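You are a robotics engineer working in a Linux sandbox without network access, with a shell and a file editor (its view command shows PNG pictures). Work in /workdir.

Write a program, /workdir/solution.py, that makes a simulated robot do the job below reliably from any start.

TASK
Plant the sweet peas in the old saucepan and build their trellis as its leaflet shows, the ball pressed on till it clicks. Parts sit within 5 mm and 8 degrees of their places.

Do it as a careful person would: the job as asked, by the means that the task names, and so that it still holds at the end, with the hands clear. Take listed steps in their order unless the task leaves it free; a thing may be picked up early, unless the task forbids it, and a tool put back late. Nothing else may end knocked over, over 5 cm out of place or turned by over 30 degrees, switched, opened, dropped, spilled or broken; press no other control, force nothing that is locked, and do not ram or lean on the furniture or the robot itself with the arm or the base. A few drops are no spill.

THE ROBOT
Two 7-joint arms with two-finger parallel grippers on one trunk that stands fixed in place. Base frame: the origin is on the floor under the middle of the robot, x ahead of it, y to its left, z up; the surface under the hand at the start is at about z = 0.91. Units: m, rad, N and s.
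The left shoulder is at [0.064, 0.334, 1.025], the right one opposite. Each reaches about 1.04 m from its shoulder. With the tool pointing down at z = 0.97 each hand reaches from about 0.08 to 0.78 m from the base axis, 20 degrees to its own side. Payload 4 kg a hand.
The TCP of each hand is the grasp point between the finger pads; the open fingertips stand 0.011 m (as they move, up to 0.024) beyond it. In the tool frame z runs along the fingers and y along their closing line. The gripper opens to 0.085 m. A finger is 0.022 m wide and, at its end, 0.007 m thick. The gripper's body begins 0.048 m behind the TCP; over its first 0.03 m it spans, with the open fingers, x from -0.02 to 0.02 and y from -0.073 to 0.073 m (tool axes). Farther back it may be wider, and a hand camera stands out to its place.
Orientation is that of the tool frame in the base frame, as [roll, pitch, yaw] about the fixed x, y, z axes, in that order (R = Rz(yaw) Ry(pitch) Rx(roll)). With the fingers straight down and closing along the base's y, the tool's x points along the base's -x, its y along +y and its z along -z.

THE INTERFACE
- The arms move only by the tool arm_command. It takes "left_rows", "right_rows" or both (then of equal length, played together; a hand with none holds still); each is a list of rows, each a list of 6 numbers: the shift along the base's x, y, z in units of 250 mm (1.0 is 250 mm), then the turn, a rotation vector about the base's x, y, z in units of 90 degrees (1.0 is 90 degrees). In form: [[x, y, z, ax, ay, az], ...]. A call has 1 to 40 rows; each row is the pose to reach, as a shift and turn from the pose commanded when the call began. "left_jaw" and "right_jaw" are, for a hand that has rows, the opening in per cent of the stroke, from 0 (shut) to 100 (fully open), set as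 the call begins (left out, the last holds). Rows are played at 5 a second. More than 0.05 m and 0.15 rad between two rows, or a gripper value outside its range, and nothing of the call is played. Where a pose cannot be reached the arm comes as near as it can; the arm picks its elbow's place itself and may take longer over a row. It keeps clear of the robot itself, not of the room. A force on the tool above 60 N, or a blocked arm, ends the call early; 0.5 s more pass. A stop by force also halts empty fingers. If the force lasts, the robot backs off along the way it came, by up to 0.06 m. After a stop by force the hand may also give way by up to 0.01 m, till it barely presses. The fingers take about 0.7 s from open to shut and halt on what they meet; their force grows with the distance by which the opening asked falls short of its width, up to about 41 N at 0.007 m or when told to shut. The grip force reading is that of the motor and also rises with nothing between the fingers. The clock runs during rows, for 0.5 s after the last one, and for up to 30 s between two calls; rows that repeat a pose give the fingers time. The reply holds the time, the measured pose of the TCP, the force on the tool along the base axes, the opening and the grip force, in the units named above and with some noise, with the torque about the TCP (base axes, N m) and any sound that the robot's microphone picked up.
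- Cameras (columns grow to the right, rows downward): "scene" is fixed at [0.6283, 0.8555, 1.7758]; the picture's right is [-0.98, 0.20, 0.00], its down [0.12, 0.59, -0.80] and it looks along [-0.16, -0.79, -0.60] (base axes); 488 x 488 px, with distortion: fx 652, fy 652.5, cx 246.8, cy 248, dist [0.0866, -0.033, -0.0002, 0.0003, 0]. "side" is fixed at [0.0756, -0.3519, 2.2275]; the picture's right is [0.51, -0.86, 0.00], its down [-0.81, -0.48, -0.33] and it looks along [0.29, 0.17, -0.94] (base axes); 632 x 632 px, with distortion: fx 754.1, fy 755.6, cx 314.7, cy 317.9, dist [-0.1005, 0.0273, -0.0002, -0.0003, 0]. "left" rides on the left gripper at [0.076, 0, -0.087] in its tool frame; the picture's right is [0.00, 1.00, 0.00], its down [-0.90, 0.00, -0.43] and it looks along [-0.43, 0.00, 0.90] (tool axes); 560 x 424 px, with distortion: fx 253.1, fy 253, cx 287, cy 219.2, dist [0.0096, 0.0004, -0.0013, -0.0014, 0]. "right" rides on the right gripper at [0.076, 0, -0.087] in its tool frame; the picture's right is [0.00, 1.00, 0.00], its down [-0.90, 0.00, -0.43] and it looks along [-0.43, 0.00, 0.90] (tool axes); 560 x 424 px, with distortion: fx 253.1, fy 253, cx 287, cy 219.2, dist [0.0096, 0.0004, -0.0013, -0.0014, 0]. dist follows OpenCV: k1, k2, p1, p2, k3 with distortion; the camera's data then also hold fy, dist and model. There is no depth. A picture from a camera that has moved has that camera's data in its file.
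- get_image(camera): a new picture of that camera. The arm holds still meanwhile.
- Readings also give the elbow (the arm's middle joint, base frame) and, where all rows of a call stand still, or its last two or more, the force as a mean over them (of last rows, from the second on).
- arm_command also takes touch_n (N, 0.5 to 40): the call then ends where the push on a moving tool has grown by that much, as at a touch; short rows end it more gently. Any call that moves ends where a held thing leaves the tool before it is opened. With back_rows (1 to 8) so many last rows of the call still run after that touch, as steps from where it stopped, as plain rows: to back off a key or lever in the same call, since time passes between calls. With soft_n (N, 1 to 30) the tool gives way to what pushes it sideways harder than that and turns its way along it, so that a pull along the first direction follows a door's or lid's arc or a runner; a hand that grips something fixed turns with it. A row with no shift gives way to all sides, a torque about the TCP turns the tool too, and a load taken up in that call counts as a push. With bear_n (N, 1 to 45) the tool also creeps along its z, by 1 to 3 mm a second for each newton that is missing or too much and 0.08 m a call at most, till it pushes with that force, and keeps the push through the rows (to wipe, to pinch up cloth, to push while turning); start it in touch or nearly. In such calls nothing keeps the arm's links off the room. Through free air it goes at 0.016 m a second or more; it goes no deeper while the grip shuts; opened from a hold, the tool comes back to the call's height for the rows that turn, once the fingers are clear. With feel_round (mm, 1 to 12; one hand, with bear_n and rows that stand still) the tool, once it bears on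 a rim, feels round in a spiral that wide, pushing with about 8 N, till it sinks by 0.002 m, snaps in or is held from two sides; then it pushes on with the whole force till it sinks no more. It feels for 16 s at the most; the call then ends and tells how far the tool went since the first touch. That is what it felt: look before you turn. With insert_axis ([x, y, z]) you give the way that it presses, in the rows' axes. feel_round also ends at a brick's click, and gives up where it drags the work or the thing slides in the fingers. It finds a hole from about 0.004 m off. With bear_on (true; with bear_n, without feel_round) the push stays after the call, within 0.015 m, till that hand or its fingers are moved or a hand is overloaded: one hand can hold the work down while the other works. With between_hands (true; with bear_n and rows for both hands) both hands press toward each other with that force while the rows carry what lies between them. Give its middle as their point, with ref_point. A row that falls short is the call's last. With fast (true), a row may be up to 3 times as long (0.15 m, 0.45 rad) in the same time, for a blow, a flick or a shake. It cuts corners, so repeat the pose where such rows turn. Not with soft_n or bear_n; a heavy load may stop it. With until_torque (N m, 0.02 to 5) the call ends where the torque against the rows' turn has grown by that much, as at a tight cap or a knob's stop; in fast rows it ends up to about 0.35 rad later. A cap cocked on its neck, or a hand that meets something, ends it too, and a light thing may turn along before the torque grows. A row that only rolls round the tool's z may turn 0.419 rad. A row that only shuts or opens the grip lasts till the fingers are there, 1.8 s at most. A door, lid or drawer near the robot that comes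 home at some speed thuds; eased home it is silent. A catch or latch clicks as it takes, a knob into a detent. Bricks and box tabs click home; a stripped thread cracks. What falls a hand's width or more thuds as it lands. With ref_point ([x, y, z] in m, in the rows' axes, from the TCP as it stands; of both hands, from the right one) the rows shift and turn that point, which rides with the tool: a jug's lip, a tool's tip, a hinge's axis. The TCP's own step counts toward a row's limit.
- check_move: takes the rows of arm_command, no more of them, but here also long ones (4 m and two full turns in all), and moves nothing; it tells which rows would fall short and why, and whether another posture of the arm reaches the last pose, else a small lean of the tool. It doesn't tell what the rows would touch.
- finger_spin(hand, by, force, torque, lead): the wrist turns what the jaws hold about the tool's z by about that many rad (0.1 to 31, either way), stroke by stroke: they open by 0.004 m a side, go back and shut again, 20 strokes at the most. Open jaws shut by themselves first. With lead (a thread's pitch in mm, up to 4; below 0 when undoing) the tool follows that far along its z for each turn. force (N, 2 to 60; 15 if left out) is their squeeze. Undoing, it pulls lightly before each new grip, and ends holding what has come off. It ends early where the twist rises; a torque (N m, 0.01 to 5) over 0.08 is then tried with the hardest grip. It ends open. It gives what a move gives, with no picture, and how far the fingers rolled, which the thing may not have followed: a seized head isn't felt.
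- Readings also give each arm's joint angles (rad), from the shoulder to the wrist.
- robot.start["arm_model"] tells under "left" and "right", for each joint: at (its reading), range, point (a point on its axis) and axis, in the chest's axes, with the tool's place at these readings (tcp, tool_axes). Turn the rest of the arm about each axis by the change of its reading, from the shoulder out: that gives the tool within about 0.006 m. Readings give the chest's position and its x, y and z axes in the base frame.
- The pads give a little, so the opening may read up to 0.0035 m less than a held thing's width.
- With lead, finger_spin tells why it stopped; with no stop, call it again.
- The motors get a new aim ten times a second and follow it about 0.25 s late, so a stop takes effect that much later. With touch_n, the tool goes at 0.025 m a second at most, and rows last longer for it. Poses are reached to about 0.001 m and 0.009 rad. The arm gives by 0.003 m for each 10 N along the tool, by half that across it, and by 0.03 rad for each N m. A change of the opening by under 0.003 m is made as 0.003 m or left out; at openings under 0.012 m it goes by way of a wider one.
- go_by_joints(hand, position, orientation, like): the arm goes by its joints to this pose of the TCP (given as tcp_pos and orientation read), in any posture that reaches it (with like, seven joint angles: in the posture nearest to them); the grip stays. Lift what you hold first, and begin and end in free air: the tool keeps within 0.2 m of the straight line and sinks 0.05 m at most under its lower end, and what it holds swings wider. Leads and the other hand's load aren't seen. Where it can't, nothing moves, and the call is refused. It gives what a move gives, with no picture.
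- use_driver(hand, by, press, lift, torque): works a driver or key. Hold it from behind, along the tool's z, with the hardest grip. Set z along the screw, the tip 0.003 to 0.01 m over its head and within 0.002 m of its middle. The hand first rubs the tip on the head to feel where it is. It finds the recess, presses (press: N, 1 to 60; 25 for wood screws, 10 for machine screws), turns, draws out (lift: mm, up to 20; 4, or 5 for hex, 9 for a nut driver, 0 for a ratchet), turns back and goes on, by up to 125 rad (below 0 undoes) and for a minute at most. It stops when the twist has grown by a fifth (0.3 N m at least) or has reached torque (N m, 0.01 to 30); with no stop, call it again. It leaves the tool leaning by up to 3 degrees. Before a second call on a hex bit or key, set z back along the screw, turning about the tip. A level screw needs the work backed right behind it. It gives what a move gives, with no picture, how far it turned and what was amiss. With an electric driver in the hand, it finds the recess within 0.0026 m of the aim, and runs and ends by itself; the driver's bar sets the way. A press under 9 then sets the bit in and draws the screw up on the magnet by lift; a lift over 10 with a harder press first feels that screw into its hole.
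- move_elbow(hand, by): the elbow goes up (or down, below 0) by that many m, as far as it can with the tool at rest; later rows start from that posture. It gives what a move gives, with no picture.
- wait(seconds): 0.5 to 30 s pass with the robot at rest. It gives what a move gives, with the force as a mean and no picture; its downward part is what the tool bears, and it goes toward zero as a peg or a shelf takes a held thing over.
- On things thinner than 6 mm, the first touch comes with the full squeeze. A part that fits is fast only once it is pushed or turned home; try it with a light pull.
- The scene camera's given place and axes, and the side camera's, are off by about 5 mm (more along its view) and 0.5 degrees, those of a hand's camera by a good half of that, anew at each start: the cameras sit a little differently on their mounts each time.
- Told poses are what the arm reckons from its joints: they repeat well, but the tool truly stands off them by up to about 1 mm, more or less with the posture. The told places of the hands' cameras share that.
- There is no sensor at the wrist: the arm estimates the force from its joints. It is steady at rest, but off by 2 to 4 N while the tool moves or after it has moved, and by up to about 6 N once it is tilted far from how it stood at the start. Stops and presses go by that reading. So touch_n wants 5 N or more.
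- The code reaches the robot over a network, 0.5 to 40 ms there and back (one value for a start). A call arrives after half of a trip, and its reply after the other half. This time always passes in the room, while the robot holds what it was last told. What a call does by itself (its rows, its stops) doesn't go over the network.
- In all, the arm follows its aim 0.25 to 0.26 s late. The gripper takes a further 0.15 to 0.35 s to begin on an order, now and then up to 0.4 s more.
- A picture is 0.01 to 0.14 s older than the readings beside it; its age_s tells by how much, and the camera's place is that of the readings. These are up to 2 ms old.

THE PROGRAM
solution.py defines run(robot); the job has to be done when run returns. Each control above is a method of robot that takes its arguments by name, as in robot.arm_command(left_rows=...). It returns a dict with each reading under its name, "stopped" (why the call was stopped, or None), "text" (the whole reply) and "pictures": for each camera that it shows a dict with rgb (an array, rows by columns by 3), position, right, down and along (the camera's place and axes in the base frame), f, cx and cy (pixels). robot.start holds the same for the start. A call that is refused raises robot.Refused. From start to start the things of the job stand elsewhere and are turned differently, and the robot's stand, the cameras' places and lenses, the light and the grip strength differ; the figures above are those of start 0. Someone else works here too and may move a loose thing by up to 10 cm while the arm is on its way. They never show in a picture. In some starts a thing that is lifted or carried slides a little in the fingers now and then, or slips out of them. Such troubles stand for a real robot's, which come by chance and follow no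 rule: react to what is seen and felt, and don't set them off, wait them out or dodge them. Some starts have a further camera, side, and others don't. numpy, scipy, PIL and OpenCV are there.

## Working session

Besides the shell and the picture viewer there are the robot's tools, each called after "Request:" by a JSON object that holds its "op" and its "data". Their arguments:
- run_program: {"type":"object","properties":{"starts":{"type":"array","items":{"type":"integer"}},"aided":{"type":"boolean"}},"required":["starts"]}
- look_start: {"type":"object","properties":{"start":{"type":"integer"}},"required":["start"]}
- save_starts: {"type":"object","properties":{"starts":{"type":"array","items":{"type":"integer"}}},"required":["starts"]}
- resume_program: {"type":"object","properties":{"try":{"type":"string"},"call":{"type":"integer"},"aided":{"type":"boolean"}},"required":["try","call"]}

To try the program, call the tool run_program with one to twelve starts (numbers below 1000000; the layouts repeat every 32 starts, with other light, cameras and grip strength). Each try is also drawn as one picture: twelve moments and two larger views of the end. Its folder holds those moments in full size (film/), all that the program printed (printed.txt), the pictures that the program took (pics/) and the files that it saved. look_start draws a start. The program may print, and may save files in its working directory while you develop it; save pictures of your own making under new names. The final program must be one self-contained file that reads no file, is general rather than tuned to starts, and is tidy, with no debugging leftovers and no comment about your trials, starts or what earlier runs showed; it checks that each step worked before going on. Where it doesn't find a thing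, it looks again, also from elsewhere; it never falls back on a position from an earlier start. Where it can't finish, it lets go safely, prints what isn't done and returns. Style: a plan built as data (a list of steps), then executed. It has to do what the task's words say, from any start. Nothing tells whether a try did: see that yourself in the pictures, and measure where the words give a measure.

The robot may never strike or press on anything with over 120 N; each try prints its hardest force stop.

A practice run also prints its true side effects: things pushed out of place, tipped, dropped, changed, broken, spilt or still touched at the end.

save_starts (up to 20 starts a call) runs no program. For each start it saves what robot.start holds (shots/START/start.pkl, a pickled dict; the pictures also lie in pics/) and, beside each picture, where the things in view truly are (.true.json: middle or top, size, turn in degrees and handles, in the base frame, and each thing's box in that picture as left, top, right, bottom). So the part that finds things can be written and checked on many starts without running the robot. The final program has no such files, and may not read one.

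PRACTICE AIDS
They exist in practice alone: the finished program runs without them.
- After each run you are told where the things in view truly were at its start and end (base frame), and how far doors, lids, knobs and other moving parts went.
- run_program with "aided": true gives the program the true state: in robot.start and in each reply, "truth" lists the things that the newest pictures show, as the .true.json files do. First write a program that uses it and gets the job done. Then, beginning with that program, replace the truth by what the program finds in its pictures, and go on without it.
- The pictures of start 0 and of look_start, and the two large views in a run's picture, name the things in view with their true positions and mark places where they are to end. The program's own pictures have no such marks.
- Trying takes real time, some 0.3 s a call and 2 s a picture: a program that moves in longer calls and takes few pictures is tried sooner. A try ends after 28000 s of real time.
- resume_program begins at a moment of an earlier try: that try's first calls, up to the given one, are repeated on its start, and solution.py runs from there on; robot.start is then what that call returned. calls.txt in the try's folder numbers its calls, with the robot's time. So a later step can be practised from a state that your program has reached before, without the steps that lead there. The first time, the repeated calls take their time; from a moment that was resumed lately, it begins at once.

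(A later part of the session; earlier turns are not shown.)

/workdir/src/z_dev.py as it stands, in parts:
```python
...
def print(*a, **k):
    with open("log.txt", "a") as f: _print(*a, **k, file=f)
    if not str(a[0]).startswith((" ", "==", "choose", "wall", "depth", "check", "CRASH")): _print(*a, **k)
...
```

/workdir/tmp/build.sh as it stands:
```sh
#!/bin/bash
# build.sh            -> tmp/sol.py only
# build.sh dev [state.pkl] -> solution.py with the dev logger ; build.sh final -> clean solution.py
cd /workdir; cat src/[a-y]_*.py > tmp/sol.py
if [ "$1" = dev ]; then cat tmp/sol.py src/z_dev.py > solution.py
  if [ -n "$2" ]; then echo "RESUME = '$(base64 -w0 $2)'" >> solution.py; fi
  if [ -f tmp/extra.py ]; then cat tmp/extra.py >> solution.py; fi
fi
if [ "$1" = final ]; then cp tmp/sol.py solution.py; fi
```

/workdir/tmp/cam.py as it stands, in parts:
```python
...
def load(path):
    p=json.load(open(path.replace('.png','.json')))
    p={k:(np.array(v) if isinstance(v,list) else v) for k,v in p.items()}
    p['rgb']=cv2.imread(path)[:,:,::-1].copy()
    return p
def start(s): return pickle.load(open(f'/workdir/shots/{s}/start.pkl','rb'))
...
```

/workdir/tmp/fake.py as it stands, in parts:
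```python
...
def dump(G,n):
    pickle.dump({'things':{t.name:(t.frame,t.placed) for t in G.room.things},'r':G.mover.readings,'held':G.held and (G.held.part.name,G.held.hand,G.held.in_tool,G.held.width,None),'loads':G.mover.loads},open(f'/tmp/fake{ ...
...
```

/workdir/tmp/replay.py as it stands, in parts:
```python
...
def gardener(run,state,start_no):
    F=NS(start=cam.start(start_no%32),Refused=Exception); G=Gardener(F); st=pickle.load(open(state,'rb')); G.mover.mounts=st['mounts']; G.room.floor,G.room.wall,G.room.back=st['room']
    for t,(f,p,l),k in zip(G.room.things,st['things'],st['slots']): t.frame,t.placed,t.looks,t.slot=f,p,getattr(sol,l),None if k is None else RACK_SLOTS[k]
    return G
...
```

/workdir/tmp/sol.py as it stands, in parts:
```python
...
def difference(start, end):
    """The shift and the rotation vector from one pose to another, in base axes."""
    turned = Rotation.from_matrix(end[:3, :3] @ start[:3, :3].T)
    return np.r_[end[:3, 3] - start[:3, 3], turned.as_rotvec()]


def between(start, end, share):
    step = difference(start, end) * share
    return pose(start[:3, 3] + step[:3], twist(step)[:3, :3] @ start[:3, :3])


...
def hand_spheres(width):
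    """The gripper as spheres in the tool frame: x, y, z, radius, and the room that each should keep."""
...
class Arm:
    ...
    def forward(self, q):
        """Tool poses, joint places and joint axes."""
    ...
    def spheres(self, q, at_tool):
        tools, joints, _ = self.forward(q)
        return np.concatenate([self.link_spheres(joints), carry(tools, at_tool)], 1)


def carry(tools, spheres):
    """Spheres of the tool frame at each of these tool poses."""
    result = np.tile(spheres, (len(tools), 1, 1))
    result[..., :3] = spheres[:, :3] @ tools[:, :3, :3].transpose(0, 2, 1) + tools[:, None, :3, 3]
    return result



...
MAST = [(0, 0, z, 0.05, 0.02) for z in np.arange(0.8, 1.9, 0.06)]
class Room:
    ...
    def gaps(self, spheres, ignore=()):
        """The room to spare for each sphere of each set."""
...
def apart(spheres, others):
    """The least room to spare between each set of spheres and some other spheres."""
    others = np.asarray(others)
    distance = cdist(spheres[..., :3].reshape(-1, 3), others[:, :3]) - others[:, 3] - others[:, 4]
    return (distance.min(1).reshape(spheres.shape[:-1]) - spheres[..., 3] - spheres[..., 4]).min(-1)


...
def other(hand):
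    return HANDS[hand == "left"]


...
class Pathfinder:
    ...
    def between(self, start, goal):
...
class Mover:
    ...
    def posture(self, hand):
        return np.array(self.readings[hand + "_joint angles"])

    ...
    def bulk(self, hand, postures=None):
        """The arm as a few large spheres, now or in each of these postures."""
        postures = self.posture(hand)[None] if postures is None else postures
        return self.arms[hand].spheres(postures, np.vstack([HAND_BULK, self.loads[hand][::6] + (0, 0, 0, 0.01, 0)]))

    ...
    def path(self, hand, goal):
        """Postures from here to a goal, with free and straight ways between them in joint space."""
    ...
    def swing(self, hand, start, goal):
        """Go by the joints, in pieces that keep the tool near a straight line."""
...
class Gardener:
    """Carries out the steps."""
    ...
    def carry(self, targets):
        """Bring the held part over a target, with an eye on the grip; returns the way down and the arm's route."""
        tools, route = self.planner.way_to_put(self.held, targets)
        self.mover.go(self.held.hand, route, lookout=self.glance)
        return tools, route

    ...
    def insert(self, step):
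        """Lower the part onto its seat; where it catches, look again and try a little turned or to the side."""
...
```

View /workdir/runs/030_start64/film.png

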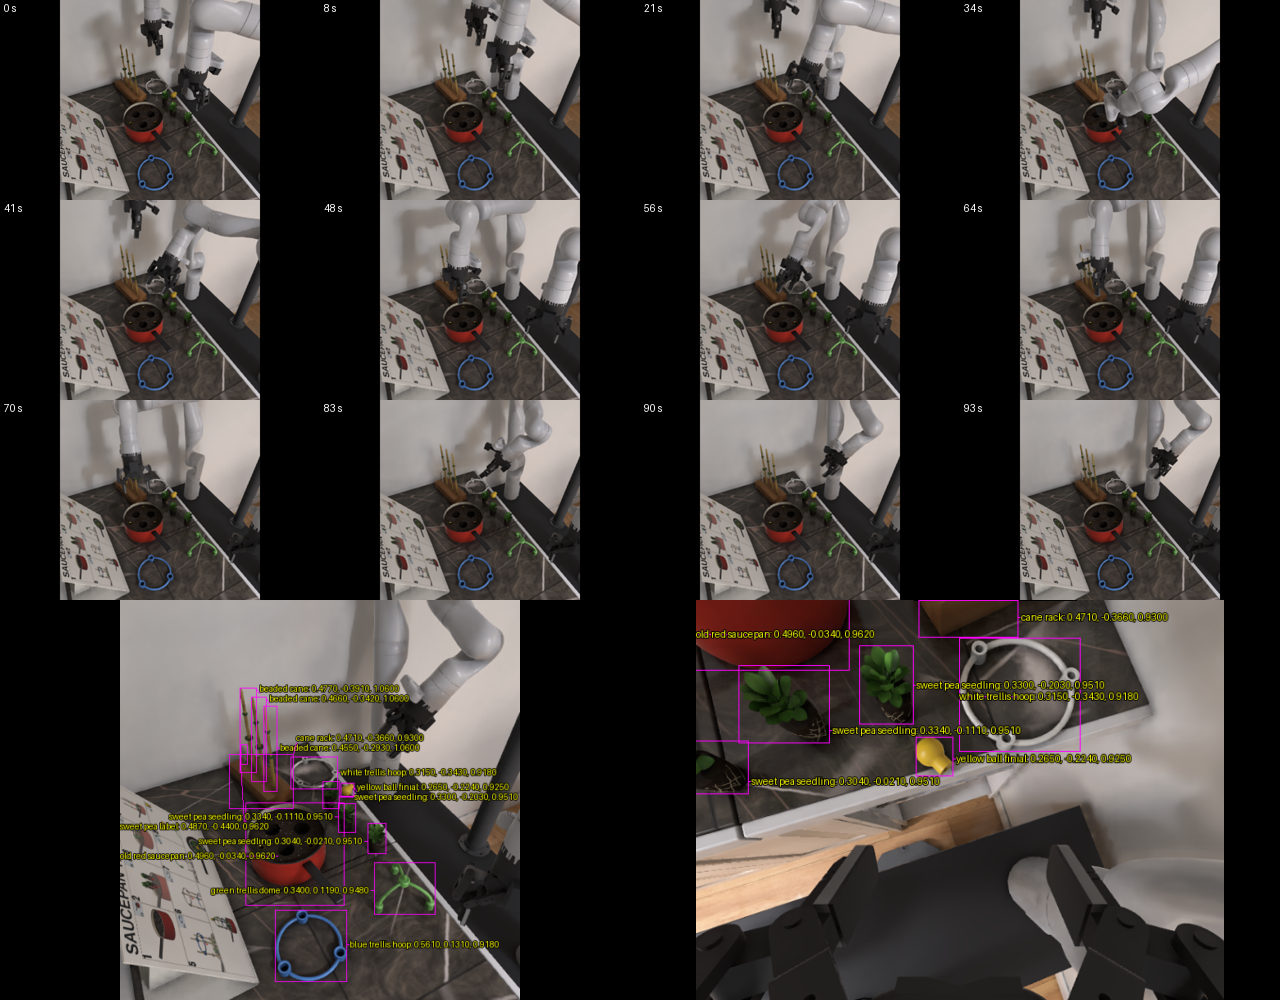

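```bash
cd /workdir; grep -l "blocked" runs/0[12]*/log.txt runs/030*/log.txt | tr '\n' ' '; echo; grep -h "blocked" runs/0[2-3]*/log.txt | cut -c1-200 | head -20; echo REFUSED; grep -c REFUSED runs/024*/log.txt runs/030*/log.txt | grep -v ":0"
python - <<'E'
import pickle, numpy as np
np.set_printoptions(precision=3, suppress=True, linewidth=170)
def moves(run):
    out=[]
    with open(f'runs/{run}/moves.pkl','rb') as f:
        while True:
            try: out.append(pickle.load(f))
            except EOFError: return out
for n,name,k,o in moves('030_start64'):
    if name!='get_image' and (n<6 or n>33): print(n,name,k.get('hand',list(k)[0]),np.array(o['right_elbow']),np.array(o['right_joint angles']),np.array(o['right_tcp_pos']))
E
grep -h "^wall" runs/030*/log.txt runs/0*start32/log.txt | cut -c1-60
```

```text
runs/020_start4/log.txt runs/022_start12/log.txt runs/022_start4/log.txt runs/023_start12/log.txt runs/023_start13/log.txt runs/023_start14/log.txt runs/023_start8/log.txt runs/024_start32/log.txt runs/024_start36/log.txt runs/024_start39/log.txt runs/024_start44/log.txt runs/024_start45/log.txt runs/030_start41/log.txt runs/030_start64/log.txt runs/030_start65/log.txt runs/030_start69/log.txt runs/030_start70/log.txt 
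  #4 t4 r arm  p[ 0.3529 -0.2851  1.2402] F[-1.2 -0.1 -0.7] w0.0853 g0 stopped in row 5 (right hand): the arm was blocked (upper arm on something outside) 
  #4 t4 r arm  p[ 0.3083 -0.2027  1.2638] F[ 0.9 -3.6 -0.9] w0.0852 g0 stopped in row 4 (right hand): the arm was blocked (upper arm on something outside) 
  #4 t4 r arm  p[ 0.3539 -0.2877  1.2427] F[-1.4 -0.1 -0.8] w0.0853 g0 stopped in row 5 (right hand): the arm was blocked (upper arm on something outside) 
  #4 t4 r arm  p[ 0.3083 -0.2027  1.2638] F[ 0.9 -3.6 -0.9] w0.0852 g0 stopped in row 4 (right hand): the arm was blocked (upper arm on something outside) 
  #4 t4 r arm  p[ 0.3673 -0.2665  1.2599] F[-0.6 -0.3 -0.9] w0.0853 g0 stopped in row 5 (right hand): the arm was blocked (upper arm on something outside) 
  #4 t4 r arm  p[ 0.2754 -0.2522  1.2665] F[-0.6  0.6 -0.3] w0.0853 g0 stopped in row 3 (right hand): the arm was blocked (upper arm on something outside) 
  #4 t3 r arm  p[ 0.316  -0.1944  1.2676] F[0.3 0.4 0.2] w0.0853 g0 stopped in row 4 (right hand): the arm was blocked (upper arm on something outside) 
  #4 t3 r arm  p[ 0.2789 -0.2517  1.2675] F[1.  2.5 1.8] w0.0853 g0 stopped in row 3 (right hand): the arm was blocked (upper arm on something outside) 
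  #4 t4 r arm  p[ 0.3106 -0.1939  1.2636] F[ 2.8 -2.  -0.4] w0.0853 g0 stopped in row 4 (right hand): the arm was blocked (upper arm on something outside) 
  #4 t3 r arm  p[ 0.3172 -0.323   1.2497] F[ 1.   0.4 -0.4] w0.0851 g0 stopped in row 4 (right hand): the arm was blocked (upper arm on something outside) 
  #4 t4 r arm  p[ 0.3535 -0.2834  1.2339] F[ 0.5 -2.3 -0.6] w0.0851 g0 stopped in row 5 (right hand): the arm was blocked (upper arm on something outside) 
  #4 t4 r arm  p[ 0.3488 -0.2952  1.2512] F[-0.2  0.1 -0.9] w0.0851 g0 stopped in row 4 (right hand): the arm was blocked (upper arm on something outside) 
  #4 t4 r arm  p[ 0.3445 -0.2988  1.2523] F[-0.3  1.3  0. ] w0.0851 g0 stopped in row 4 (right hand): the arm was blocked (upper arm on something outside) 
  #4 t4 r arm  p[ 0.3427 -0.3047  1.242 ] F[ 1.8 -0.5  2.3] w0.0852 g0 stopped in row 5 (right hand): the arm was blocked (upper arm on something outside) 
  #42 t93 r arm  p[ 0.1582 -0.2133  1.0565] F[ 2.3 -3.6  0.5] w0.0852 g0 stopped in row 2 (right hand): the arm was blocked (forearm on something outside) 
Giving up: the right arm was stopped in row 2 (right hand): the arm was blocked (forearm on something outside); the commanded pose is now the measured one.
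  #4 t4 r arm  p[ 0.2659 -0.2566  1.2664] F[-1.1  1.6  1.1] w0.0853 g0 stopped in row 4 (right hand): the arm was blocked (upper arm on something outside) 
  #4 t4 r arm  p[ 0.3377 -0.31    1.248 ] F[-0.4  0.2  1.2] w0.0853 g0 stopped in row 4 (right hand): the arm was blocked (upper arm on something outside) 
  #4 t3 r arm  p[ 0.3824 -0.2439  1.2549] F[-0.1  2.3  0. ] w0.0853 g0 stopped in row 5 (right hand): the arm was blocked (upper arm on something outside) 
REFUSED
runs/024_start32/log.txt:1
runs/024_start33/log.txt:5
runs/024_start36/log.txt:2
runs/024_start37/log.txt:1
runs/024_start38/log.txt:4
runs/024_start39/log.txt:3
runs/024_start42/log.txt:1
runs/024_start44/log.txt:1
runs/030_start34/log.txt:1
runs/030_start40/log.txt:1
runs/030_start64/log.txt:6
runs/030_start65/log.txt:3
runs/030_start68/log.txt:1
runs/030_start69/log.txt:2
runs/030_start71/log.txt:2
3 arm_command left_rows [ 0.042 -0.394  1.44 ] [ 1.175 -0.169  0.908  1.494  0.136  1.752  2.887] [ 0.339 -0.311  1.188]
4 arm_command right_rows [ 0.011 -0.429  1.431] [ 1.052 -0.272  0.559  1.438  0.29   1.738  2.714] [ 0.343 -0.305  1.242]
5 go_by_joints left [ 0.011 -0.428  1.431] [ 1.054 -0.272  0.559  1.436  0.29   1.738  2.714] [ 0.343 -0.305  1.242]
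34 go_by_joints right [ 0.116 -0.198  1.42 ] [ 1.204  0.347 -0.002  1.67   0.798  1.365 -2.   ] [ 0.401 -0.041  1.066]
36 go_by_joints right [ 0.075 -0.358  1.444] [ 1.841 -0.084  0.663  1.988  0.703  1.566 -2.255] [ 0.32  -0.226  1.105]
37 go_by_joints right [ 0.127 -0.389  1.436] [ 2.34  -0.223  0.737  2.306  0.737  1.484 -2.477] [ 0.262 -0.218  1.034]
38 go_by_joints right [ 0.137 -0.394  1.433] [ 2.381 -0.25   0.693  2.325  0.66   1.534 -2.494] [ 0.238 -0.234  1.029]
39 arm_command right_rows [ 0.113 -0.406  1.435] [ 2.117 -0.225  0.339  2.33   0.562  1.564 -2.431] [ 0.21  -0.247  1.036]
40 arm_command right_rows [ 0.038 -0.435  1.432] [ 1.314 -0.251 -0.415  2.321  0.468  1.525 -2.222] [ 0.187 -0.264  1.044]
41 arm_command right_rows [ 0.038 -0.445  1.429] [ 1.335 -0.276 -0.408  2.234  0.415  1.525 -2.124] [ 0.167 -0.232  1.054]
42 arm_command right_rows [ 0.042 -0.429  1.433] [ 1.328 -0.236 -0.421  2.183  0.403  1.524 -2.117] [ 0.158 -0.213  1.056]
wall -0.4990000000000001 back 0.6690000000000002 mounts {'le
wall -0.4990000000000001 back 0.7170000000000002 mounts {'le
wall -0.4970000000000001 back 0.7190000000000002 mounts {'le
wall -0.5990000000000002 back 0.6190000000000001 mounts {'le
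wall -0.5470000000000002 back 0.7190000000000002 mounts {'le
wall -0.5990000000000002 back 0.7190000000000002 mounts {'le
wall -0.4970000000000001 back 0.7170000000000002 mounts {'le
wall -0.4970000000000001 back 0.6690000000000002 mounts {'le
wall -0.4970000000000001 back 0.7170000000000002 mounts {'le
wall -0.5490000000000002 back 0.6670000000000001 mounts {'le
wall -0.5970000000000002 back 0.7170000000000002 mounts {'le
wall -0.4970000000000001 back 0.6670000000000001 mounts {'le
```

```bash
cd /workdir; sed -n 522,545p runs/030_start34/log.txt | cut -c1-220; python - <<'E'
import pickle, numpy as np
np.set_printoptions(precision=3, suppress=True, linewidth=170)
def moves(run):
    out=[]
    with open(f'runs/{run}/moves.pkl','rb') as f:
        while True:
            try: out.append(pickle.load(f))
            except EOFError: return out
for n,name,k,o in moves('030_start34'):
    if 355<n<374:
        h=k.get('hand',k.get('camera',list(k)[0].split('_')[0]))
        print(n,name,h,np.array(o[h+'_joint angles']),np.array(o[h+'_tcp_pos']), np.array(k.get('like',[])), np.array(o[h+'_wrist_force']))
E
```

```text
== dome done at call 356 t 531 cpu 83
choose ball right aside False leeway 0 w 0.03 tilt 75 az 0 above 0 at [ 0.4072 -0.2222  0.925 ]
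  #357 t534 r arm jaw=52 p[ 0.4241 -0.1621  1.2911] F[ 2.9 -0.5  0.6] w0.0439 g0  
  #358 t535 r go_  p[ 0.4981 -0.2763  1.1336] F[ 1.4  0.1 -0.6] w0.0439 g0  qerr 0.08
  fit 360_confirm_309: BALL [-0.2 0.4 0.0|1.1 -0.8 -0.1] 76/93
  #362 t541 r arm touch=8 p[ 0.4102 -0.249   0.9411] F[ 1.3 -0.6  0.7] w0.0439 g0  
  #363 t542 r arm jaw=0 p[ 0.4101 -0.249   0.9411] F[ 1.2 -0.7  0.6] w0.0296 g27  
  fit 365_glance_310: BALL [-0.7 0.7 0.6|2.3 0.1 0.8] 48/83
  #367 t551 l arm jaw=100 p[0.3738 0.0125 1.2288] F[-0.9  0.8 -0.1] w0.0847 g0  
  #368 t555 l go_  p[0.4272 0.0525 1.2879] F[-1.5  3.   2. ] w0.0847 g0  qerr 0.10
  fit 370_best_of_311: BALL [0.3 -0.2 0.4|-0.2 0.2 0.0] 19/30,72/81
  fit 370_best_of_312: BALL [0.3 -0.2 6.3|-0.2 0.1 0.0] 19/30,74/82
  fit 370_best_of_313: BALL [1.0 0.1 0.8|0.2 -1.1 0.0] 5/44,3/95
  fit 370_best_of_314: BALL [0.1 -0.1 6.7|-0.1 0.4 0.0] 6/46,3/96
  fit 370_best_of_315: BALL [1.3 -0.0 -2.2|-0.1 -0.6 0.0] 0/53,2/129
  fit 370_best_of_316: BALL [0.3 -0.2 0.4|-0.2 0.2 0.0] 19/30,72/81
  fit 370_best_of_317: BALL [-3.4 -1.0 0.4|-2.0 8.3 0.1] 19/28,74/83
  fit 370_best_of_318: BALL [-1.8 -0.4 -1.6|1.8 -7.5 -0.1] 15/36,68/83
  mates [-0.1 0.2 -0.0|-0.0 -0.0 -0.0]
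  fit 370_measure_319: BALL [-0.1 -0.1 0.0|-0.1 0.6 -0.0] 19/30,75/84; DOME [0.1 -0.1 0.0|0.0 0.0 0.0] 0/317,1/461
  grip #370 moved 0.6 mytilt 0 ball: err[0.5 -0.0 1.7] true z[1.309, 1.349] tilt 2 yaw -165.0 (mine -76.5)
Step 'press on the ball': the saucepan is not found again.
  fit 377_glance_320: BALL [-0.1 0.1 -0.4|0.1 0.2 -0.0] 74/83
  #379 t570 l arm jaw=100 p[0.346  0.0276 1.2466] F[-1.8  1.6  1.6] w0.0847 g0  Traceback (most recent call last):
  File "<stdin>", line 12, in <module>
KeyError: 'right_joint angles'
```

```bash
cd /workdir; python - <<'E'
import pickle, numpy as np
np.set_printoptions(precision=3, suppress=True, linewidth=200)
def moves(run):
    out=[]
    with open(f'runs/{run}/moves.pkl','rb') as f:
        while True:
            try: out.append(pickle.load(f))
            except EOFError: return out
for n,name,k,o in moves('030_start34'):
    if 355<n<372 and name!='get_image':
        h=k.get('hand',k.get('camera',list(k)[0].split('_')[0]))
        print(n,name,h,round(o['t'],1),np.array(o[h+'_joint angles']),np.array(o[h+'_tcp_pos']), np.array(k.get('like',[])), np.array(o[h+'_wrist_force']))
E
ls runs/030_start34/film; cat tmp/show.py; cat tmp/pantrack.py; python tmp/pantrack.py 030_start34 dome | head
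```

```text
357 arm_command right 533.7 [ 0.009 -0.136  0.066  1.485 -0.67   1.401  1.052] [ 0.424 -0.162  1.291] [] [ 2.9 -0.5  0.6]
358 go_by_joints right 535.4 [-0.051  0.073  0.129  1.623 -0.459  1.204  1.332] [ 0.498 -0.276  1.134] [ 0.028  0.074  0.213  1.62  -0.467  1.214  1.337] [ 1.4  0.1 -0.6]
359 go_by_joints right 537.3 [ 0.026  0.244  0.01   1.812 -0.227  1.176  1.754] [ 0.415 -0.259  0.985] [ 0.016  0.248  0.001  1.805 -0.226  1.183  1.751] [ 0.6 -0.2  0.8]
361 arm_command right 538.2 [ 0.021  0.253  0.01   1.801 -0.232  1.19   1.758] [ 0.415 -0.259  0.985] [] [ 0.1 -0.1 -0.5]
362 arm_command right 540.8 [ 0.038  0.297 -0.007  1.902 -0.241  1.035  1.761] [ 0.41  -0.249  0.941] [] [ 1.3 -0.6  0.7]
363 arm_command right 542.4 [ 0.038  0.297 -0.007  1.902 -0.241  1.035  1.761] [ 0.41  -0.249  0.941] [] [ 1.2 -0.7  0.6]
364 arm_command right 544.3 [ 0.037  0.232 -0.007  1.806 -0.223  1.19   1.721] [ 0.411 -0.25   0.991] [] [-0.1 -0.9 -1.2]
366 go_by_joints right 550.4 [ 0.12  -0.365 -0.546  1.892  0.848  0.483  2.047] [ 0.451 -0.1    1.339] [ 0.079 -0.372 -0.572  1.892  0.825  0.47   2.065] [ 0.6 -1.  -0.1]
367 arm_command left 551.1 [-0.112 -0.442 -0.506  2.272 -1.799  0.483  1.721] [0.374 0.013 1.229] [] [-0.9  0.8 -0.1]
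368 go_by_joints left 554.7 [-0.14  -0.031 -0.091  1.857 -1.37   1.306  1.772] [0.427 0.052 1.288] [-0.04  -0.037  0.002  1.857 -1.363  1.3    1.763] [-1.5  3.   2. ]
371 go_by_joints left 558.0 [ 0.075  0.237 -0.003  1.23  -0.78   1.588  1.442] [0.47  0.078 1.247] [ 0.076  0.237  0.001  1.233 -0.783  1.589  1.446] [-0.4  0.9  1.2]
00_0s.png
01_42s.png
02_79s.png
03_141s.png
04_202s.png
05_283s.png
06_392s.png
07_550s.png
08_717s.png
09_886s.png
10_1036s.png
11_1203s.png
"""show.py RUN TAGGLOB... : overlays of saved fits"""
import glob,pickle,sys
from dev import *
import sol
from types import SimpleNamespace as NS
def pic_file(run,n,h):
    l=[f for f in sorted(glob.glob(f'{run}/pics/*.png')) if '/000_' not in f]
    if '005_' in run: n=[1,2,6,8,10,12,14,17,20,22,25,28,32].index(n)+1
    assert h in l[n-1],(n,h,l[n-1])
    return [l[n-1]]
def load_fit(f,run=None):
    d=pickle.load(open(f,'rb')); run=run or f.rsplit('/',1)[0]; V=[]
    if not glob.glob(run+'/pics'): run=run.rsplit('/',1)[0]
    for n,h,frame,free in d['views']:
        v=View(cam.load(pic_file(run,n,h)[0]),h,np.eye(4),np.array([[0,0,-5,0.01,0]])); v.frame=frame; v.free=np.unpackbits(free).reshape(v.free.shape).astype(np.float32); v.number=n; V.append(v)
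    d['views']=V; d['shapes']=[getattr(sol,b[0]) for b in d['before']]
    d['known']=[NS(name=n,shape=getattr(sol,s),frame=fr) for n,s,fr in d['things'] if fr is not None and not any(np.allclose(fr,b[1]) for b in d['before'])]
    for v in V: v.heed(d['known'])
    return d
def fitpic(v,items,size=620):
    im=draw(v,items,3,True); k=size/max(im.shape[:2]); im=cv2.resize(im,None,fx=k,fy=k,interpolation=cv2.INTER_AREA if k<1 else cv2.INTER_CUBIC)
    if v.frame[2,1]<0: im=cv2.rotate(im,cv2.ROTATE_180)
    cv2.putText(im,f'{v.number}{v.hand[0]}',(5,18),0,0.6,(0,255,255),2); return im
if __name__=='__main__':
    run=glob.glob(f'/workdir/runs/{sys.argv[1]}*')[0]; ims=[]
    for t in sys.argv[2:]:
        for f in sorted(glob.glob(f'{run}/**/fit_{t}*.pkl',recursive=True)):
            d=load_fit(f); ims+=[fitpic(v,list(zip(d['shapes'],d['after'])),460) for v in d['views']]
    mont.mont(ims,4 if len(ims)>3 else len(ims))
import pickle,sys,numpy as np
def moves(run):
    out=[]
    with open(f'/workdir/runs/{run}/moves.pkl','rb') as f:
        while True:
            try: out.append(pickle.load(f))
            except EOFError: return out
if __name__=='__main__':
    last={}
    for n,name,k,r in moves(sys.argv[1]):
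        tr=r.get('truth')
        if not tr or name!='get_image': continue
        for t in (tr['things'] if isinstance(tr,dict) else tr):
            if any(w in t['name'] for w in sys.argv[2].split(',')):
                v=np.r_[t['centre'],t['yaw']/1000]; key=t['name']
                if key not in last or np.abs(v-last[key][0]).max()>0.0025: print(n,'since',last.get(key,(0,0))[1],key,t['centre'],t['yaw'],t['tilt'])
                last[key]=(v,n)
1 since 0 green trellis dome [0.356, 0.114, 0.948] -91.0 0
332 since 327 green trellis dome [0.355, 0.114, 0.998] -91.0 0
334 since 332 green trellis dome [0.376, 0.128, 1.07] -89.0 9
336 since 334 green trellis dome [0.415, 0.039, 1.213] -93.0 11
342 since 336 green trellis dome [0.482, -0.097, 1.289] -91.0 0
345 since 343 green trellis dome [0.481, -0.096, 1.263] -92.0 0
350 since 346 green trellis dome [0.481, -0.095, 1.237] -92.0 0
369 since 365 green trellis dome [0.438, -0.082, 1.022] -29.0 126
```

```bash
cd /workdir; cat tmp/replay.py | head -40; cat tmp/dev.py | head -30; ls runs/030_start34/*.pkl | grep -v fit_
```

```text
"""rebuild a Gardener and views of a logged run"""
from show import *
from pantrack import moves
def gardener(run,state,start_no):
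    F=NS(start=cam.start(start_no%32),Refused=Exception); G=Gardener(F); st=pickle.load(open(state,'rb')); G.mover.mounts=st['mounts']; G.room.floor,G.room.wall,G.room.back=st['room']
    for t,(f,p,l),k in zip(G.room.things,st['things'],st['slots']): t.frame,t.placed,t.looks,t.slot=f,p,getattr(sol,l),None if k is None else RACK_SLOTS[k]
    return G
def views_at(G,run,calls):
    out=[]; k=0
    for n,name,a,r in moves(run):
        if name!='get_image': G.mover.readings=r; continue
        k+=1
        if n in calls:
            h=a['camera']; v=View(cam.load(pic_file('/workdir/runs/'+run,k,h)[0]),h,G.mover.mounts[h],np.vstack([G.mover.body(x) for x in HANDS])); v.number=n; out.append(v)
    return out
import time,sys
from sol import *
import cam, mont
from truth import truth
np.set_printoptions(precision=4,suppress=True,linewidth=170)
def tool_of(d,h): return pose(d[h+'_tcp_pos'],Rotation.from_euler('xyz',d[h+'_orientation']).as_matrix())
def start_views(s):
    d=cam.start(s); sp=np.vstack([Arm(d,h).spheres(np.array([d[h+'_joint angles']]),hand_spheres(d[h+'_width']))[0] for h in HANDS])
    return [View(d['pictures'][h],h,np.eye(4),sp) for h in HANDS]
_d=cam.start(0); MOUNT=inverse(tool_of(_d,'left'))@camera_pose(_d['pictures']['left'])
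def file_view(f,width=0.085,corr=np.eye(4)):
    p=cam.load(f); h='left' if 'left' in f else 'right'
    return View(p,h,corr,carry((camera_pose(p)@inverse(MOUNT))[None],hand_spheres(width))[0])
def draw(view,items,sc=2,crop=False):
    im=mont.g(np.clip(view.image,0,255))[:,:,::-1].copy(); im[view.free<0.5]//=2
    im=cv2.resize(im,None,fx=sc,fy=sc,interpolation=cv2.INTER_CUBIC); allp=[]
    for shape,frame in items:
        pts,nr,col=outline(shape,frame,view,view.frame)
        if not len(pts): continue
        uv=view.project(place(frame,pts))[0]; f,c=edges(view,uv,nr,col,2.5*shape.rough//0.5*0.5); allp.append(uv)
        for p,ff,cc in zip(uv,f,c):
            cv2.circle(im,tuple(np.round(((p+0.5)*sc-0.5)*16).astype(int)),12,(0,255,0) if cc>0.5 and abs(ff)<1.2*shape.rough else (0,0,255),-1,cv2.LINE_AA,4)
    if crop and allp:
        a=np.vstack(allp); lo=np.maximum((a.min(0)-20)*sc,0).astype(int); hi=((a.max(0)+20)*sc).astype(int); im=im[lo[1]:hi[1],lo[0]:hi[0]]
    return cv2.rotate(im,cv2.ROTATE_180)
def true_frames(T):
    out={}
    for t in T:
        n=t['name']; c=np.array(t['centre']); R=turn(Z,t['yaw']+90); b=np.r_[c[:2],t['foot_top_z'][0]]
        off={'old red saucepan':(0,-0.0655,0),'green trellis dome':(-0.016,0,0),'blue trellis hoop':(-0.004,0,0),'white trellis hoop':(-0.003,0,0)}.get(n,(0,0,0))
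runs/030_start34/moves.pkl
runs/030_start34/state_101.pkl
runs/030_start34/state_132.pkl
runs/030_start34/state_169.pkl
runs/030_start34/state_197.pkl
runs/030_start34/state_226.pkl
runs/030_start34/state_256.pkl
runs/030_start34/state_290.pkl
runs/030_start34/state_323.pkl
runs/030_start34/state_356.pkl
runs/030_start34/state_41.pkl
runs/030_start34/state_484.pkl
runs/030_start34/state_611.pkl
runs/030_start34/state_71.pkl
runs/030_start34/state_741.pkl
runs/030_start34/state_872.pkl
```

View /workdir/runs/030_start34/film/07_550s.png

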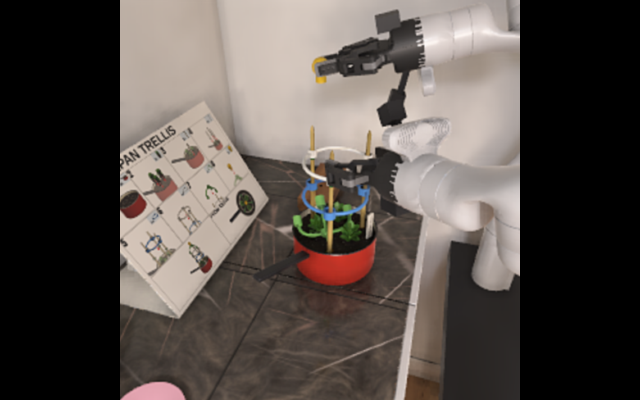

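```bash
cd /workdir; bash tmp/build.sh; cd tmp; python - <<'E'
from replay import *
G=gardener('030_start34','/workdir/runs/030_start34/state_356.pkl',34)
M={n:(name,k,o) for n,name,k,o in moves('030_start34')}
G.mover.readings=M[364][2]
a=np.array(M[364][2]['right_joint angles']); b=np.array(M[366][1]['like'])
arm=G.mover.arms['right']; Q=np.linspace(a,b,21); tools=arm.forward(Q)[0]
ball=[t for t in G.room.things if t.name=='ball'][0]; ball.frame=None
sp=arm.spheres(Q,np.vstack([hand_spheres(0.03),[[0,0,0.01,0.02,0.006]]]))
g=G.room.gaps(sp)
for k in range(21): print(k,tools[k,:3,3],round(g[k].min(),4),g[k].argmin(), sp[k,g[k].argmin()])
print('straight')
T=np.array([between(tools[0],tools[-1],s) for s in np.linspace(0,1,21)])
g=G.room.gaps(carry(T,hand_spheres(0.03))); print(g.min(1))
print(M[366][2].keys())
E
grep -n "^366\|^358\|^359\|^368" ../runs/030_start34/calls.txt
```

```text
0 [ 0.4106 -0.2495  0.9909] 0.0106 207 [ 0.4175 -0.1901  1.1041  0.018   0.005 ]
1 [ 0.4177 -0.2537  0.9975] 0.014 207 [ 0.4131 -0.1898  1.1084  0.018   0.005 ]
2 [ 0.4255 -0.2572  1.0056] 0.0176 207 [ 0.4093 -0.1896  1.1131  0.018   0.005 ]
3 [ 0.4339 -0.2598  1.0151] 0.0187 210 [ 0.4308 -0.2022  1.1749  0.019   0.005 ]
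4 [ 0.4426 -0.2612  1.0262] 0.0177 210 [ 0.4246 -0.1979  1.1827  0.019   0.005 ]
5 [ 0.4515 -0.2615  1.0387] 0.0143 210 [ 0.4183 -0.1934  1.1906  0.019   0.005 ]
6 [ 0.4604 -0.2606  1.0527] 0.011 210 [ 0.4119 -0.1888  1.1987  0.019   0.005 ]
7 [ 0.4689 -0.2582  1.0682] 0.0104 210 [ 0.4053 -0.184   1.207   0.019   0.005 ]
8 [ 0.4769 -0.2545  1.085 ] 0.0116 210 [ 0.3985 -0.1791  1.2154  0.019   0.005 ]
9 [ 0.484  -0.2492  1.1032] 0.0147 210 [ 0.3915 -0.1739  1.224   0.019   0.005 ]
10 [ 0.4901 -0.2425  1.1225] 0.0181 207 [ 0.3899 -0.1789  1.1706  0.018   0.005 ]
11 [ 0.495  -0.2342  1.1429] 0.0213 207 [ 0.3875 -0.1755  1.1804  0.018   0.005 ]
12 [ 0.4983 -0.2244  1.1642] 0.0213 207 [ 0.3847 -0.1716  1.1908  0.018   0.005 ]
13 [ 0.4999 -0.2131  1.1861] 0.0166 198 [ 0.4649 -0.154   1.2509  0.0085  0.002 ]
14 [ 0.4997 -0.2004  1.2085] 0.0105 198 [ 0.456  -0.1408  1.2674  0.0085  0.002 ]
15 [ 0.4973 -0.1863  1.2311] 0.0114 196 [ 0.4586 -0.1354  1.271   0.0085  0.002 ]
16 [ 0.4928 -0.1709  1.2537] 0.0147 194 [ 0.4623 -0.1289  1.277   0.0085  0.002 ]
17 [ 0.486  -0.1544  1.276 ] 0.0149 193 [ 0.4591 -0.1172  1.2899  0.0085  0.002 ]
18 [ 0.4769 -0.1368  1.2977] 0.0191 185 [ 0.4777 -0.1129  1.2935  0.0062  0.0011]
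19 [ 0.4653 -0.1182  1.3186] 0.0198 213 [ 0.4747 -0.1167  1.3156  0.02    0.006 ]
20 [ 0.4513 -0.0989  1.3383] 0.0352 213 [ 0.4608 -0.0969  1.3359  0.02    0.006 ]
straight
[ 0.0106  0.0102  0.0032 -0.0069  0.0013  0.0037 -0.0027 -0.0062 -0.0102 -0.0088 -0.0099 -0.0081 -0.0069 -0.0052 -0.0062 -0.006  -0.0024  0.0006  0.0134  0.0318  0.04  ]
dict_keys(['stopped', 't', 'left_tcp_pos', 'left_orientation', 'left_wrist_force', 'left_ft_torque', 'left_width', 'left_grip_force', 'left_joint angles', 'left_elbow', 'right_tcp_pos', 'right_orientation', 'right_wrist_force', 'right_ft_torque', 'right_width', 'right_grip_force', 'right_joint angles', 'right_elbow', 'chest position', 'chest axes', 'truth'])
358:358 535.4 s go_by_joints
359:359 537.3 s go_by_joints
366:366 550.4 s go_by_joints
368:368 554.7 s go_by_joints
```

```bash
cd /workdir/tmp; cat > dur.py <<'E'
from replay import *
import glob,os
rows=[]
for run in sorted(glob.glob('/workdir/runs/024_*')+glob.glob('/workdir/runs/030_*')):
    run=os.path.basename(run); no=int(run.split('start')[1])
    F=NS(start=cam.start(no%32),Refused=Exception); G=Gardener(F)
    T={int(l.split()[0]):float(l.split()[1]) for l in open(f'/workdir/runs/{run}/calls.txt') if l[0].isdigit()}
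    last=None; lastname=None; lastk=None
    for n,name,k,o in moves(run):
        if name=='go_by_joints' and last is not None:
            h=k['hand']; a=np.array(last[h+'_joint angles']); b=np.array(k['like']); e=np.array(o[h+'_joint angles'])
            G.mover.readings=last; Q=np.linspace(a,b,9); tools=G.mover.arms[h].forward(Q)[0]
            d=apart(G.mover.bulk(h,Q),G.mover.bulk(other(h))[0]).min(); m=apart(G.mover.bulk(h,Q),MAST).min()
            L=np.linalg.norm(np.diff(tools[:,:3,3],axis=0),axis=1).sum(); R=sum(np.linalg.norm(difference(x,y)[3:]) for x,y in zip(tools,tools[1:]))
            rows.append((run,n,h,lastname,T[n]-T[n-1],np.abs(b-a).max(),np.abs(e-a).max(),L,R,d,m,np.abs(e-b).max(),np.abs(b-a)))
        if name!='get_image': last=o
        lastname=name
pickle.dump(rows,open('dur.pkl','wb'))
E
python dur.py; python - <<'E'
import pickle,numpy as np,cv2
rows=pickle.load(open('/workdir/tmp/dur.pkl','rb')); print(len(rows))
im=np.full((600,1200,3),255,np.uint8)
for r in rows:
    c=(0,0,255) if r[3]=='go_by_joints' else (255,0,0) if r[3]=='get_image' else (0,160,0)
    cv2.circle(im,(int(r[6]*500),599-int(r[4]*60)),2,c,-1)
    cv2.circle(im,(600+int(r[7]*900),599-int(r[4]*60)),2,c,-1)
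    if r[0]=='030_start34' and r[1]==366: print(r); cv2.circle(im,(int(r[6]*500),599-int(r[4]*60)),8,(0,0,0),1); cv2.circle(im,(600+int(r[7]*900),599-int(r[4]*60)),8,(0,0,0),1)
cv2.imwrite('/workdir/tmp/a.png',im)
E
```

```text
2484
('030_start34', 366, 'right', 'get_image', 5.699999999999932, np.float64(1.0482306468335953), np.float64(1.071), np.float64(0.42937420499511914), np.float64(2.1756729550569975), np.float64(0.04885224958772561), np.float64(0.08650138005733518), np.float64(0.04148704059819214), array([0.04151296, 0.60361703, 0.56518572, 0.08590206, 1.04823065,
       0.71989226, 0.3438532 ]))
```

View /workdir/tmp/a.png

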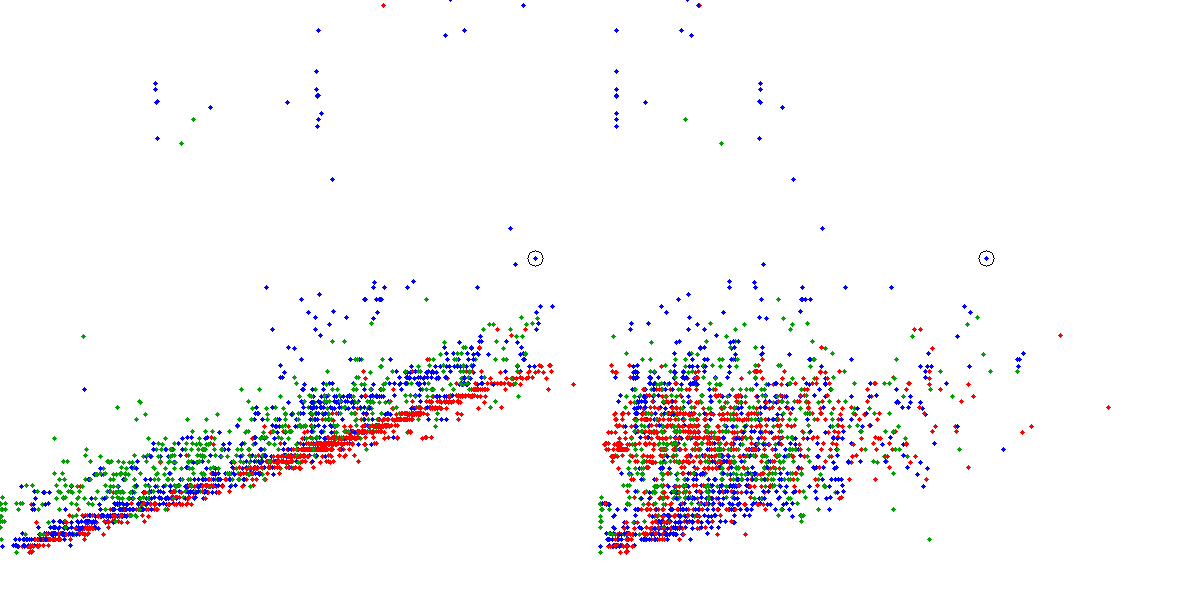

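```bash
cd /workdir/tmp; python - <<'E'
import pickle,numpy as np
np.set_printoptions(precision=2, suppress=True, linewidth=200)
rows=pickle.load(open('/workdir/tmp/dur.pkl','rb'))
red=[r for r in rows if r[3]=='go_by_joints']
x=np.array([r[6] for r in red]); y=np.array([r[4] for r in red])
ok=np.ones(len(x),bool)
for _ in range(5):
    p=np.polyfit(x[ok],y[ok],1); ok=np.abs(y-np.polyval(p,x))<0.2
print(p,len(red),ok.sum())
print('slow, back to back')
for r,e in sorted(zip(red,y-np.polyval(p,x)),key=lambda t:-t[1])[:14]: print(r[0],r[1],r[2],'extra %.1f big %.2f L %.2f R %.2f other %.3f mast %.3f qerr %.2f'%(e,r[6],*r[7:12]),r[12])
print('large R or L')
for r in sorted(rows,key=lambda r:-r[8])[:16]: print(r[0],r[1],r[2],r[3][:3],'extra %.1f big %.2f L %.2f R %.2f other %.3f mast %.3f qerr %.2f'%(r[4]-np.polyval(p,r[6]),r[6],*r[7:12]),r[12])
E
```

```text
[2.89 0.7 ] 1000 885
slow, back to back
024_start33 149 right extra 7.0 big 0.77 L 0.11 R 0.09 other 0.193 mast 0.013 qerr 0.06 [0.49 0.17 0.78 0.09 0.34 0.45 0.24]
024_start35 541 left extra 1.0 big 0.73 L 0.27 R 0.71 other 0.186 mast 0.105 qerr 0.07 [0.08 0.67 0.33 0.73 0.7  0.03 0.21]
024_start32 294 right extra 0.9 big 0.99 L 0.36 R 1.14 other 0.087 mast 0.172 qerr 0.02 [0.08 0.17 0.   0.19 0.75 1.   0.15]
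024_start42 138 right extra 0.9 big 0.73 L 0.24 R 0.43 other 0.088 mast 0.085 qerr 0.11 [0.1  0.23 0.82 0.03 0.64 0.58 0.37]
030_start70 323 right extra 0.8 big 0.85 L 0.18 R 0.88 other 0.256 mast 0.213 qerr 0.03 [0.17 0.08 0.14 0.41 0.09 0.11 0.86]
030_start65 135 right extra 0.8 big 0.42 L 0.04 R 0.16 other 0.302 mast 0.171 qerr 0.21 [0.02 0.04 0.02 0.   0.63 0.08 0.51]
024_start32 148 right extra 0.8 big 1.05 L 0.35 R 0.64 other 0.109 mast 0.070 qerr 0.06 [0.58 0.64 0.7  0.44 0.69 1.07 0.32]
024_start33 261 right extra 0.7 big 1.02 L 0.51 R 1.60 other 0.022 mast 0.216 qerr 0.02 [0.18 0.77 0.96 0.16 0.31 0.2  1.03]
024_start37 192 right extra 0.7 big 0.16 L 0.12 R 0.24 other 0.186 mast 0.154 qerr 0.01 [0.14 0.05 0.09 0.1  0.01 0.05 0.17]
030_start34 304 right extra 0.7 big 0.96 L 0.25 R 1.02 other 0.165 mast 0.117 qerr 0.01 [0.13 0.18 0.02 0.07 0.91 0.96 0.36]
024_start45 322 left extra 0.7 big 0.96 L 0.37 R 1.42 other 0.028 mast 0.121 qerr 0.02 [0.42 0.02 0.01 0.88 0.92 0.09 0.95]
030_start34 326 right extra 0.7 big 0.82 L 0.17 R 0.35 other 0.104 mast 0.054 qerr 0.25 [0.5  0.24 0.54 0.26 1.07 0.44 0.9 ]
024_start46 75 right extra 0.7 big 0.06 L 0.06 R 0.04 other 0.108 mast 0.217 qerr 0.02 [0.05 0.06 0.04 0.05 0.   0.03 0.05]
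024_start35 519 left extra 0.7 big 0.63 L 0.10 R 0.62 other 0.179 mast 0.189 qerr 0.03 [0.09 0.22 0.03 0.21 0.05 0.04 0.63]
large R or L
030_start34 366 right get extra 1.9 big 1.07 L 0.43 R 2.18 other 0.049 mast 0.087 qerr 0.04 [0.04 0.6  0.57 0.09 1.05 0.72 0.34]
030_start74 311 right go_ extra -0.0 big 0.94 L 0.25 R 1.88 other 0.083 mast 0.018 qerr 0.09 [0.74 0.31 0.25 0.53 0.21 0.32 0.91]
024_start38 136 right go_ extra -0.3 big 0.96 L 0.21 R 1.85 other 0.067 mast 0.097 qerr 0.01 [0.4  0.16 0.97 0.66 0.58 0.76 0.75]
024_start45 300 right arm extra 0.7 big 1.03 L 0.35 R 1.81 other 0.098 mast 0.117 qerr 0.01 [0.49 0.43 0.33 0.41 0.85 0.02 1.03]
024_start45 374 right get extra 1.2 big 0.72 L 0.28 R 1.79 other 0.043 mast 0.053 qerr 0.01 [0.38 0.55 0.25 0.51 0.51 0.04 0.72]
030_start34 292 right arm extra 0.2 big 0.94 L 0.32 R 1.72 other 0.078 mast 0.017 qerr 0.01 [0.26 0.5  0.17 0.38 0.38 0.45 0.93]
030_start68 37 right get extra 0.6 big 0.87 L 0.08 R 1.72 other 0.077 mast 0.038 qerr 0.02 [0.08 0.27 0.52 0.1  0.89 0.08 0.36]
030_start43 395 right arm extra -0.3 big 0.73 L 0.26 R 1.69 other 0.197 mast 0.116 qerr 0.04 [0.34 0.73 0.58 0.19 0.37 0.39 0.48]
030_start71 42 right arm extra 0.1 big 0.94 L 0.17 R 1.64 other 0.019 mast 0.096 qerr 0.22 [0.25 0.34 1.04 0.28 0.94 0.37 0.61]
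024_start38 32 right go_ extra 0.1 big 0.95 L 0.04 R 1.60 other 0.117 mast 0.136 qerr 0.02 [0.03 0.1  0.3  0.26 0.47 0.06 0.97]
024_start33 261 right go_ extra 0.7 big 1.02 L 0.51 R 1.60 other 0.022 mast 0.216 qerr 0.02 [0.18 0.77 0.96 0.16 0.31 0.2  1.03]
024_start35 22 right go_ extra -0.0 big 0.66 L 0.30 R 1.58 other 0.116 mast 0.175 qerr 0.03 [0.3  0.24 0.69 0.3  0.53 0.42 0.51]
030_start71 27 right go_ extra -0.3 big 0.66 L 0.35 R 1.58 other 0.098 mast 0.144 qerr 0.01 [0.52 0.23 0.66 0.3  0.55 0.36 0.33]
030_start74 22 right go_ extra -0.1 big 0.72 L 0.31 R 1.58 other 0.114 mast 0.175 qerr 0.00 [0.28 0.24 0.72 0.3  0.53 0.42 0.5 ]
030_start43 25 right go_ extra 0.1 big 0.85 L 0.30 R 1.57 other 0.150 mast 0.122 qerr 0.13 [0.98 0.03 0.08 0.5  0.42 0.43 0.42]
030_start64 18 left get extra 0.7 big 0.89 L 0.12 R 1.57 other 0.172 mast 0.063 qerr 0.04 [0.03 0.05 0.62 0.2  0.91 0.06 0.62]
```

```bash
cd /workdir; cp solution.py tmp/dev_backup.py; python - <<'E'
import sys; sys.path.insert(0,'tmp')
from pantrack import moves
M={n:(name,k,o) for n,name,k,o in moves('030_start34')}
like=M[366][1]['like']
src=open('tmp/sol.py').read()
src+=f'''
def run(robot):
    G=Gardener(robot); m=G.mover; a=m.posture("right"); b=np.array({like!r})
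    for k in range(8):
        m.swing("right", a+(b-a)*k/8, a+(b-a)*(k+1)/8)
        tr=robot.get_image(camera="scene")["truth"]; tr=tr["things"] if isinstance(tr,dict) else tr
        print(k, np.round(m.posture("right")-(a+(b-a)*(k+1)/8),2), [(t["name"][-8:],t["centre"]) for t in tr if "dome" in t["name"] or "pan" in t["name"]])
'''
open('solution.py','w').write(src)
E
```

```text
(no output)
```

Request:
{"op": "resume_program", "data": {"try": "030_start34", "call": 364, "aided": true}}

```text
start 34: the program ran to its end; ended at 554 s after 16 calls; force stops 0; side effects: st finial is still touched; picture: runs/031_start34/film.png
truly, at the start (base frame, m): old red saucepan middle [0.468, -0.031, 0.962], turned -92.0 degrees; white trellis hoop middle [0.357, -0.374, 0.918], turned -70.0 degrees; sweet pea seedling middle [0.618, -0.161, 0.951], turned -65.0 degrees; blue trellis hoop middle [0.564, 0.101, 0.918], turned -106.0 degrees; sweet pea seedling middle [0.297, -0.08, 0.951], turned -115.0 degrees; beaded cane middle [0.537, -0.377, 1.06], turned -90.0 degrees; sweet pea label middle [0.537, -0.427, 0.962], turned -90.0 degrees; sweet pea seedling middle [0.3, -0.202, 0.951], turned -102.0 degrees; beaded cane middle [0.538, -0.327, 1.06], turned -90.0 degrees; beaded cane middle [0.538, -0.277, 1.06], turned -90.0 degrees; green trellis dome middle [0.356, 0.114, 0.948], turned -91.0 degrees; yellow ball finial middle [0.409, -0.24, 0.925], turned 96.0 degrees; cane rack middle [0.537, -0.352, 0.93], turned -90.0 degrees
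truly, at the end (base frame, m): old red saucepan middle [0.468, -0.031, 0.962], turned -92.0 degrees; white trellis hoop middle [0.465, -0.094, 1.156], turned 28.0 degrees; sweet pea seedling middle [0.488, -0.063, 0.991], turned -60.0 degrees; blue trellis hoop middle [0.469, -0.096, 1.083], turned -93.0 degrees; sweet pea seedling middle [0.484, -0.132, 0.991], turned -139.0 degrees; beaded cane middle [0.432, -0.15, 1.07], turned -77.0 degrees; sweet pea label middle [0.402, -0.13, 0.998], turned -93.0 degrees; sweet pea seedling middle [0.426, -0.094, 0.991], turned -92.0 degrees; beaded cane middle [0.436, -0.039, 1.07], turned -32.0 degrees; beaded cane middle [0.53, -0.098, 1.07], turned -62.0 degrees; green trellis dome middle [0.482, -0.096, 1.237], turned -92.0 degrees; yellow ball finial middle [0.467, -0.095, 1.329], turned -165.0 degrees
0 [ 0.04  0.    0.05 -0.   -0.01  0.01  0.01] [('saucepan', [0.468, -0.031, 0.962]), ('lis dome', [0.482, -0.096, 1.237])]
1 [ 0.08 -0.    0.08  0.   -0.01 -0.    0.01] [('saucepan', [0.468, -0.031, 0.962]), ('lis dome', [0.482, -0.096, 1.237])]
2 [ 0.12 -0.    0.12  0.    0.   -0.    0.  ] [('saucepan', [0.468, -0.031, 0.962]), ('lis dome', [0.482, -0.096, 1.237])]
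3 [ 0.  0.  0. -0. -0.  0.  0.] [('saucepan', [0.468, -0.031, 0.962]), ('lis dome', [0.482, -0.096, 1.237])]
4 [ 0.03  0.    0.03 -0.    0.01  0.   -0.01] [('saucepan', [0.468, -0.031, 0.962]), ('lis dome', [0.482, -0.096, 1.237])]
5 [ 0.01  0.    0.01  0.    0.01 -0.   -0.01] [('saucepan', [0.468, -0.031, 0.962]), ('lis dome', [0.482, -0.096, 1.237])]
6 [ 0.03  0.01  0.01 -0.    0.02  0.01 -0.02] [('saucepan', [0.468, -0.031, 0.962]), ('lis dome', [0.482, -0.096, 1.237])]
7 [ 0.03  0.01  0.02  0.    0.03  0.01 -0.03] [('saucepan', [0.468, -0.031, 0.962]), ('lis dome', [0.482, -0.096, 1.237])]
```

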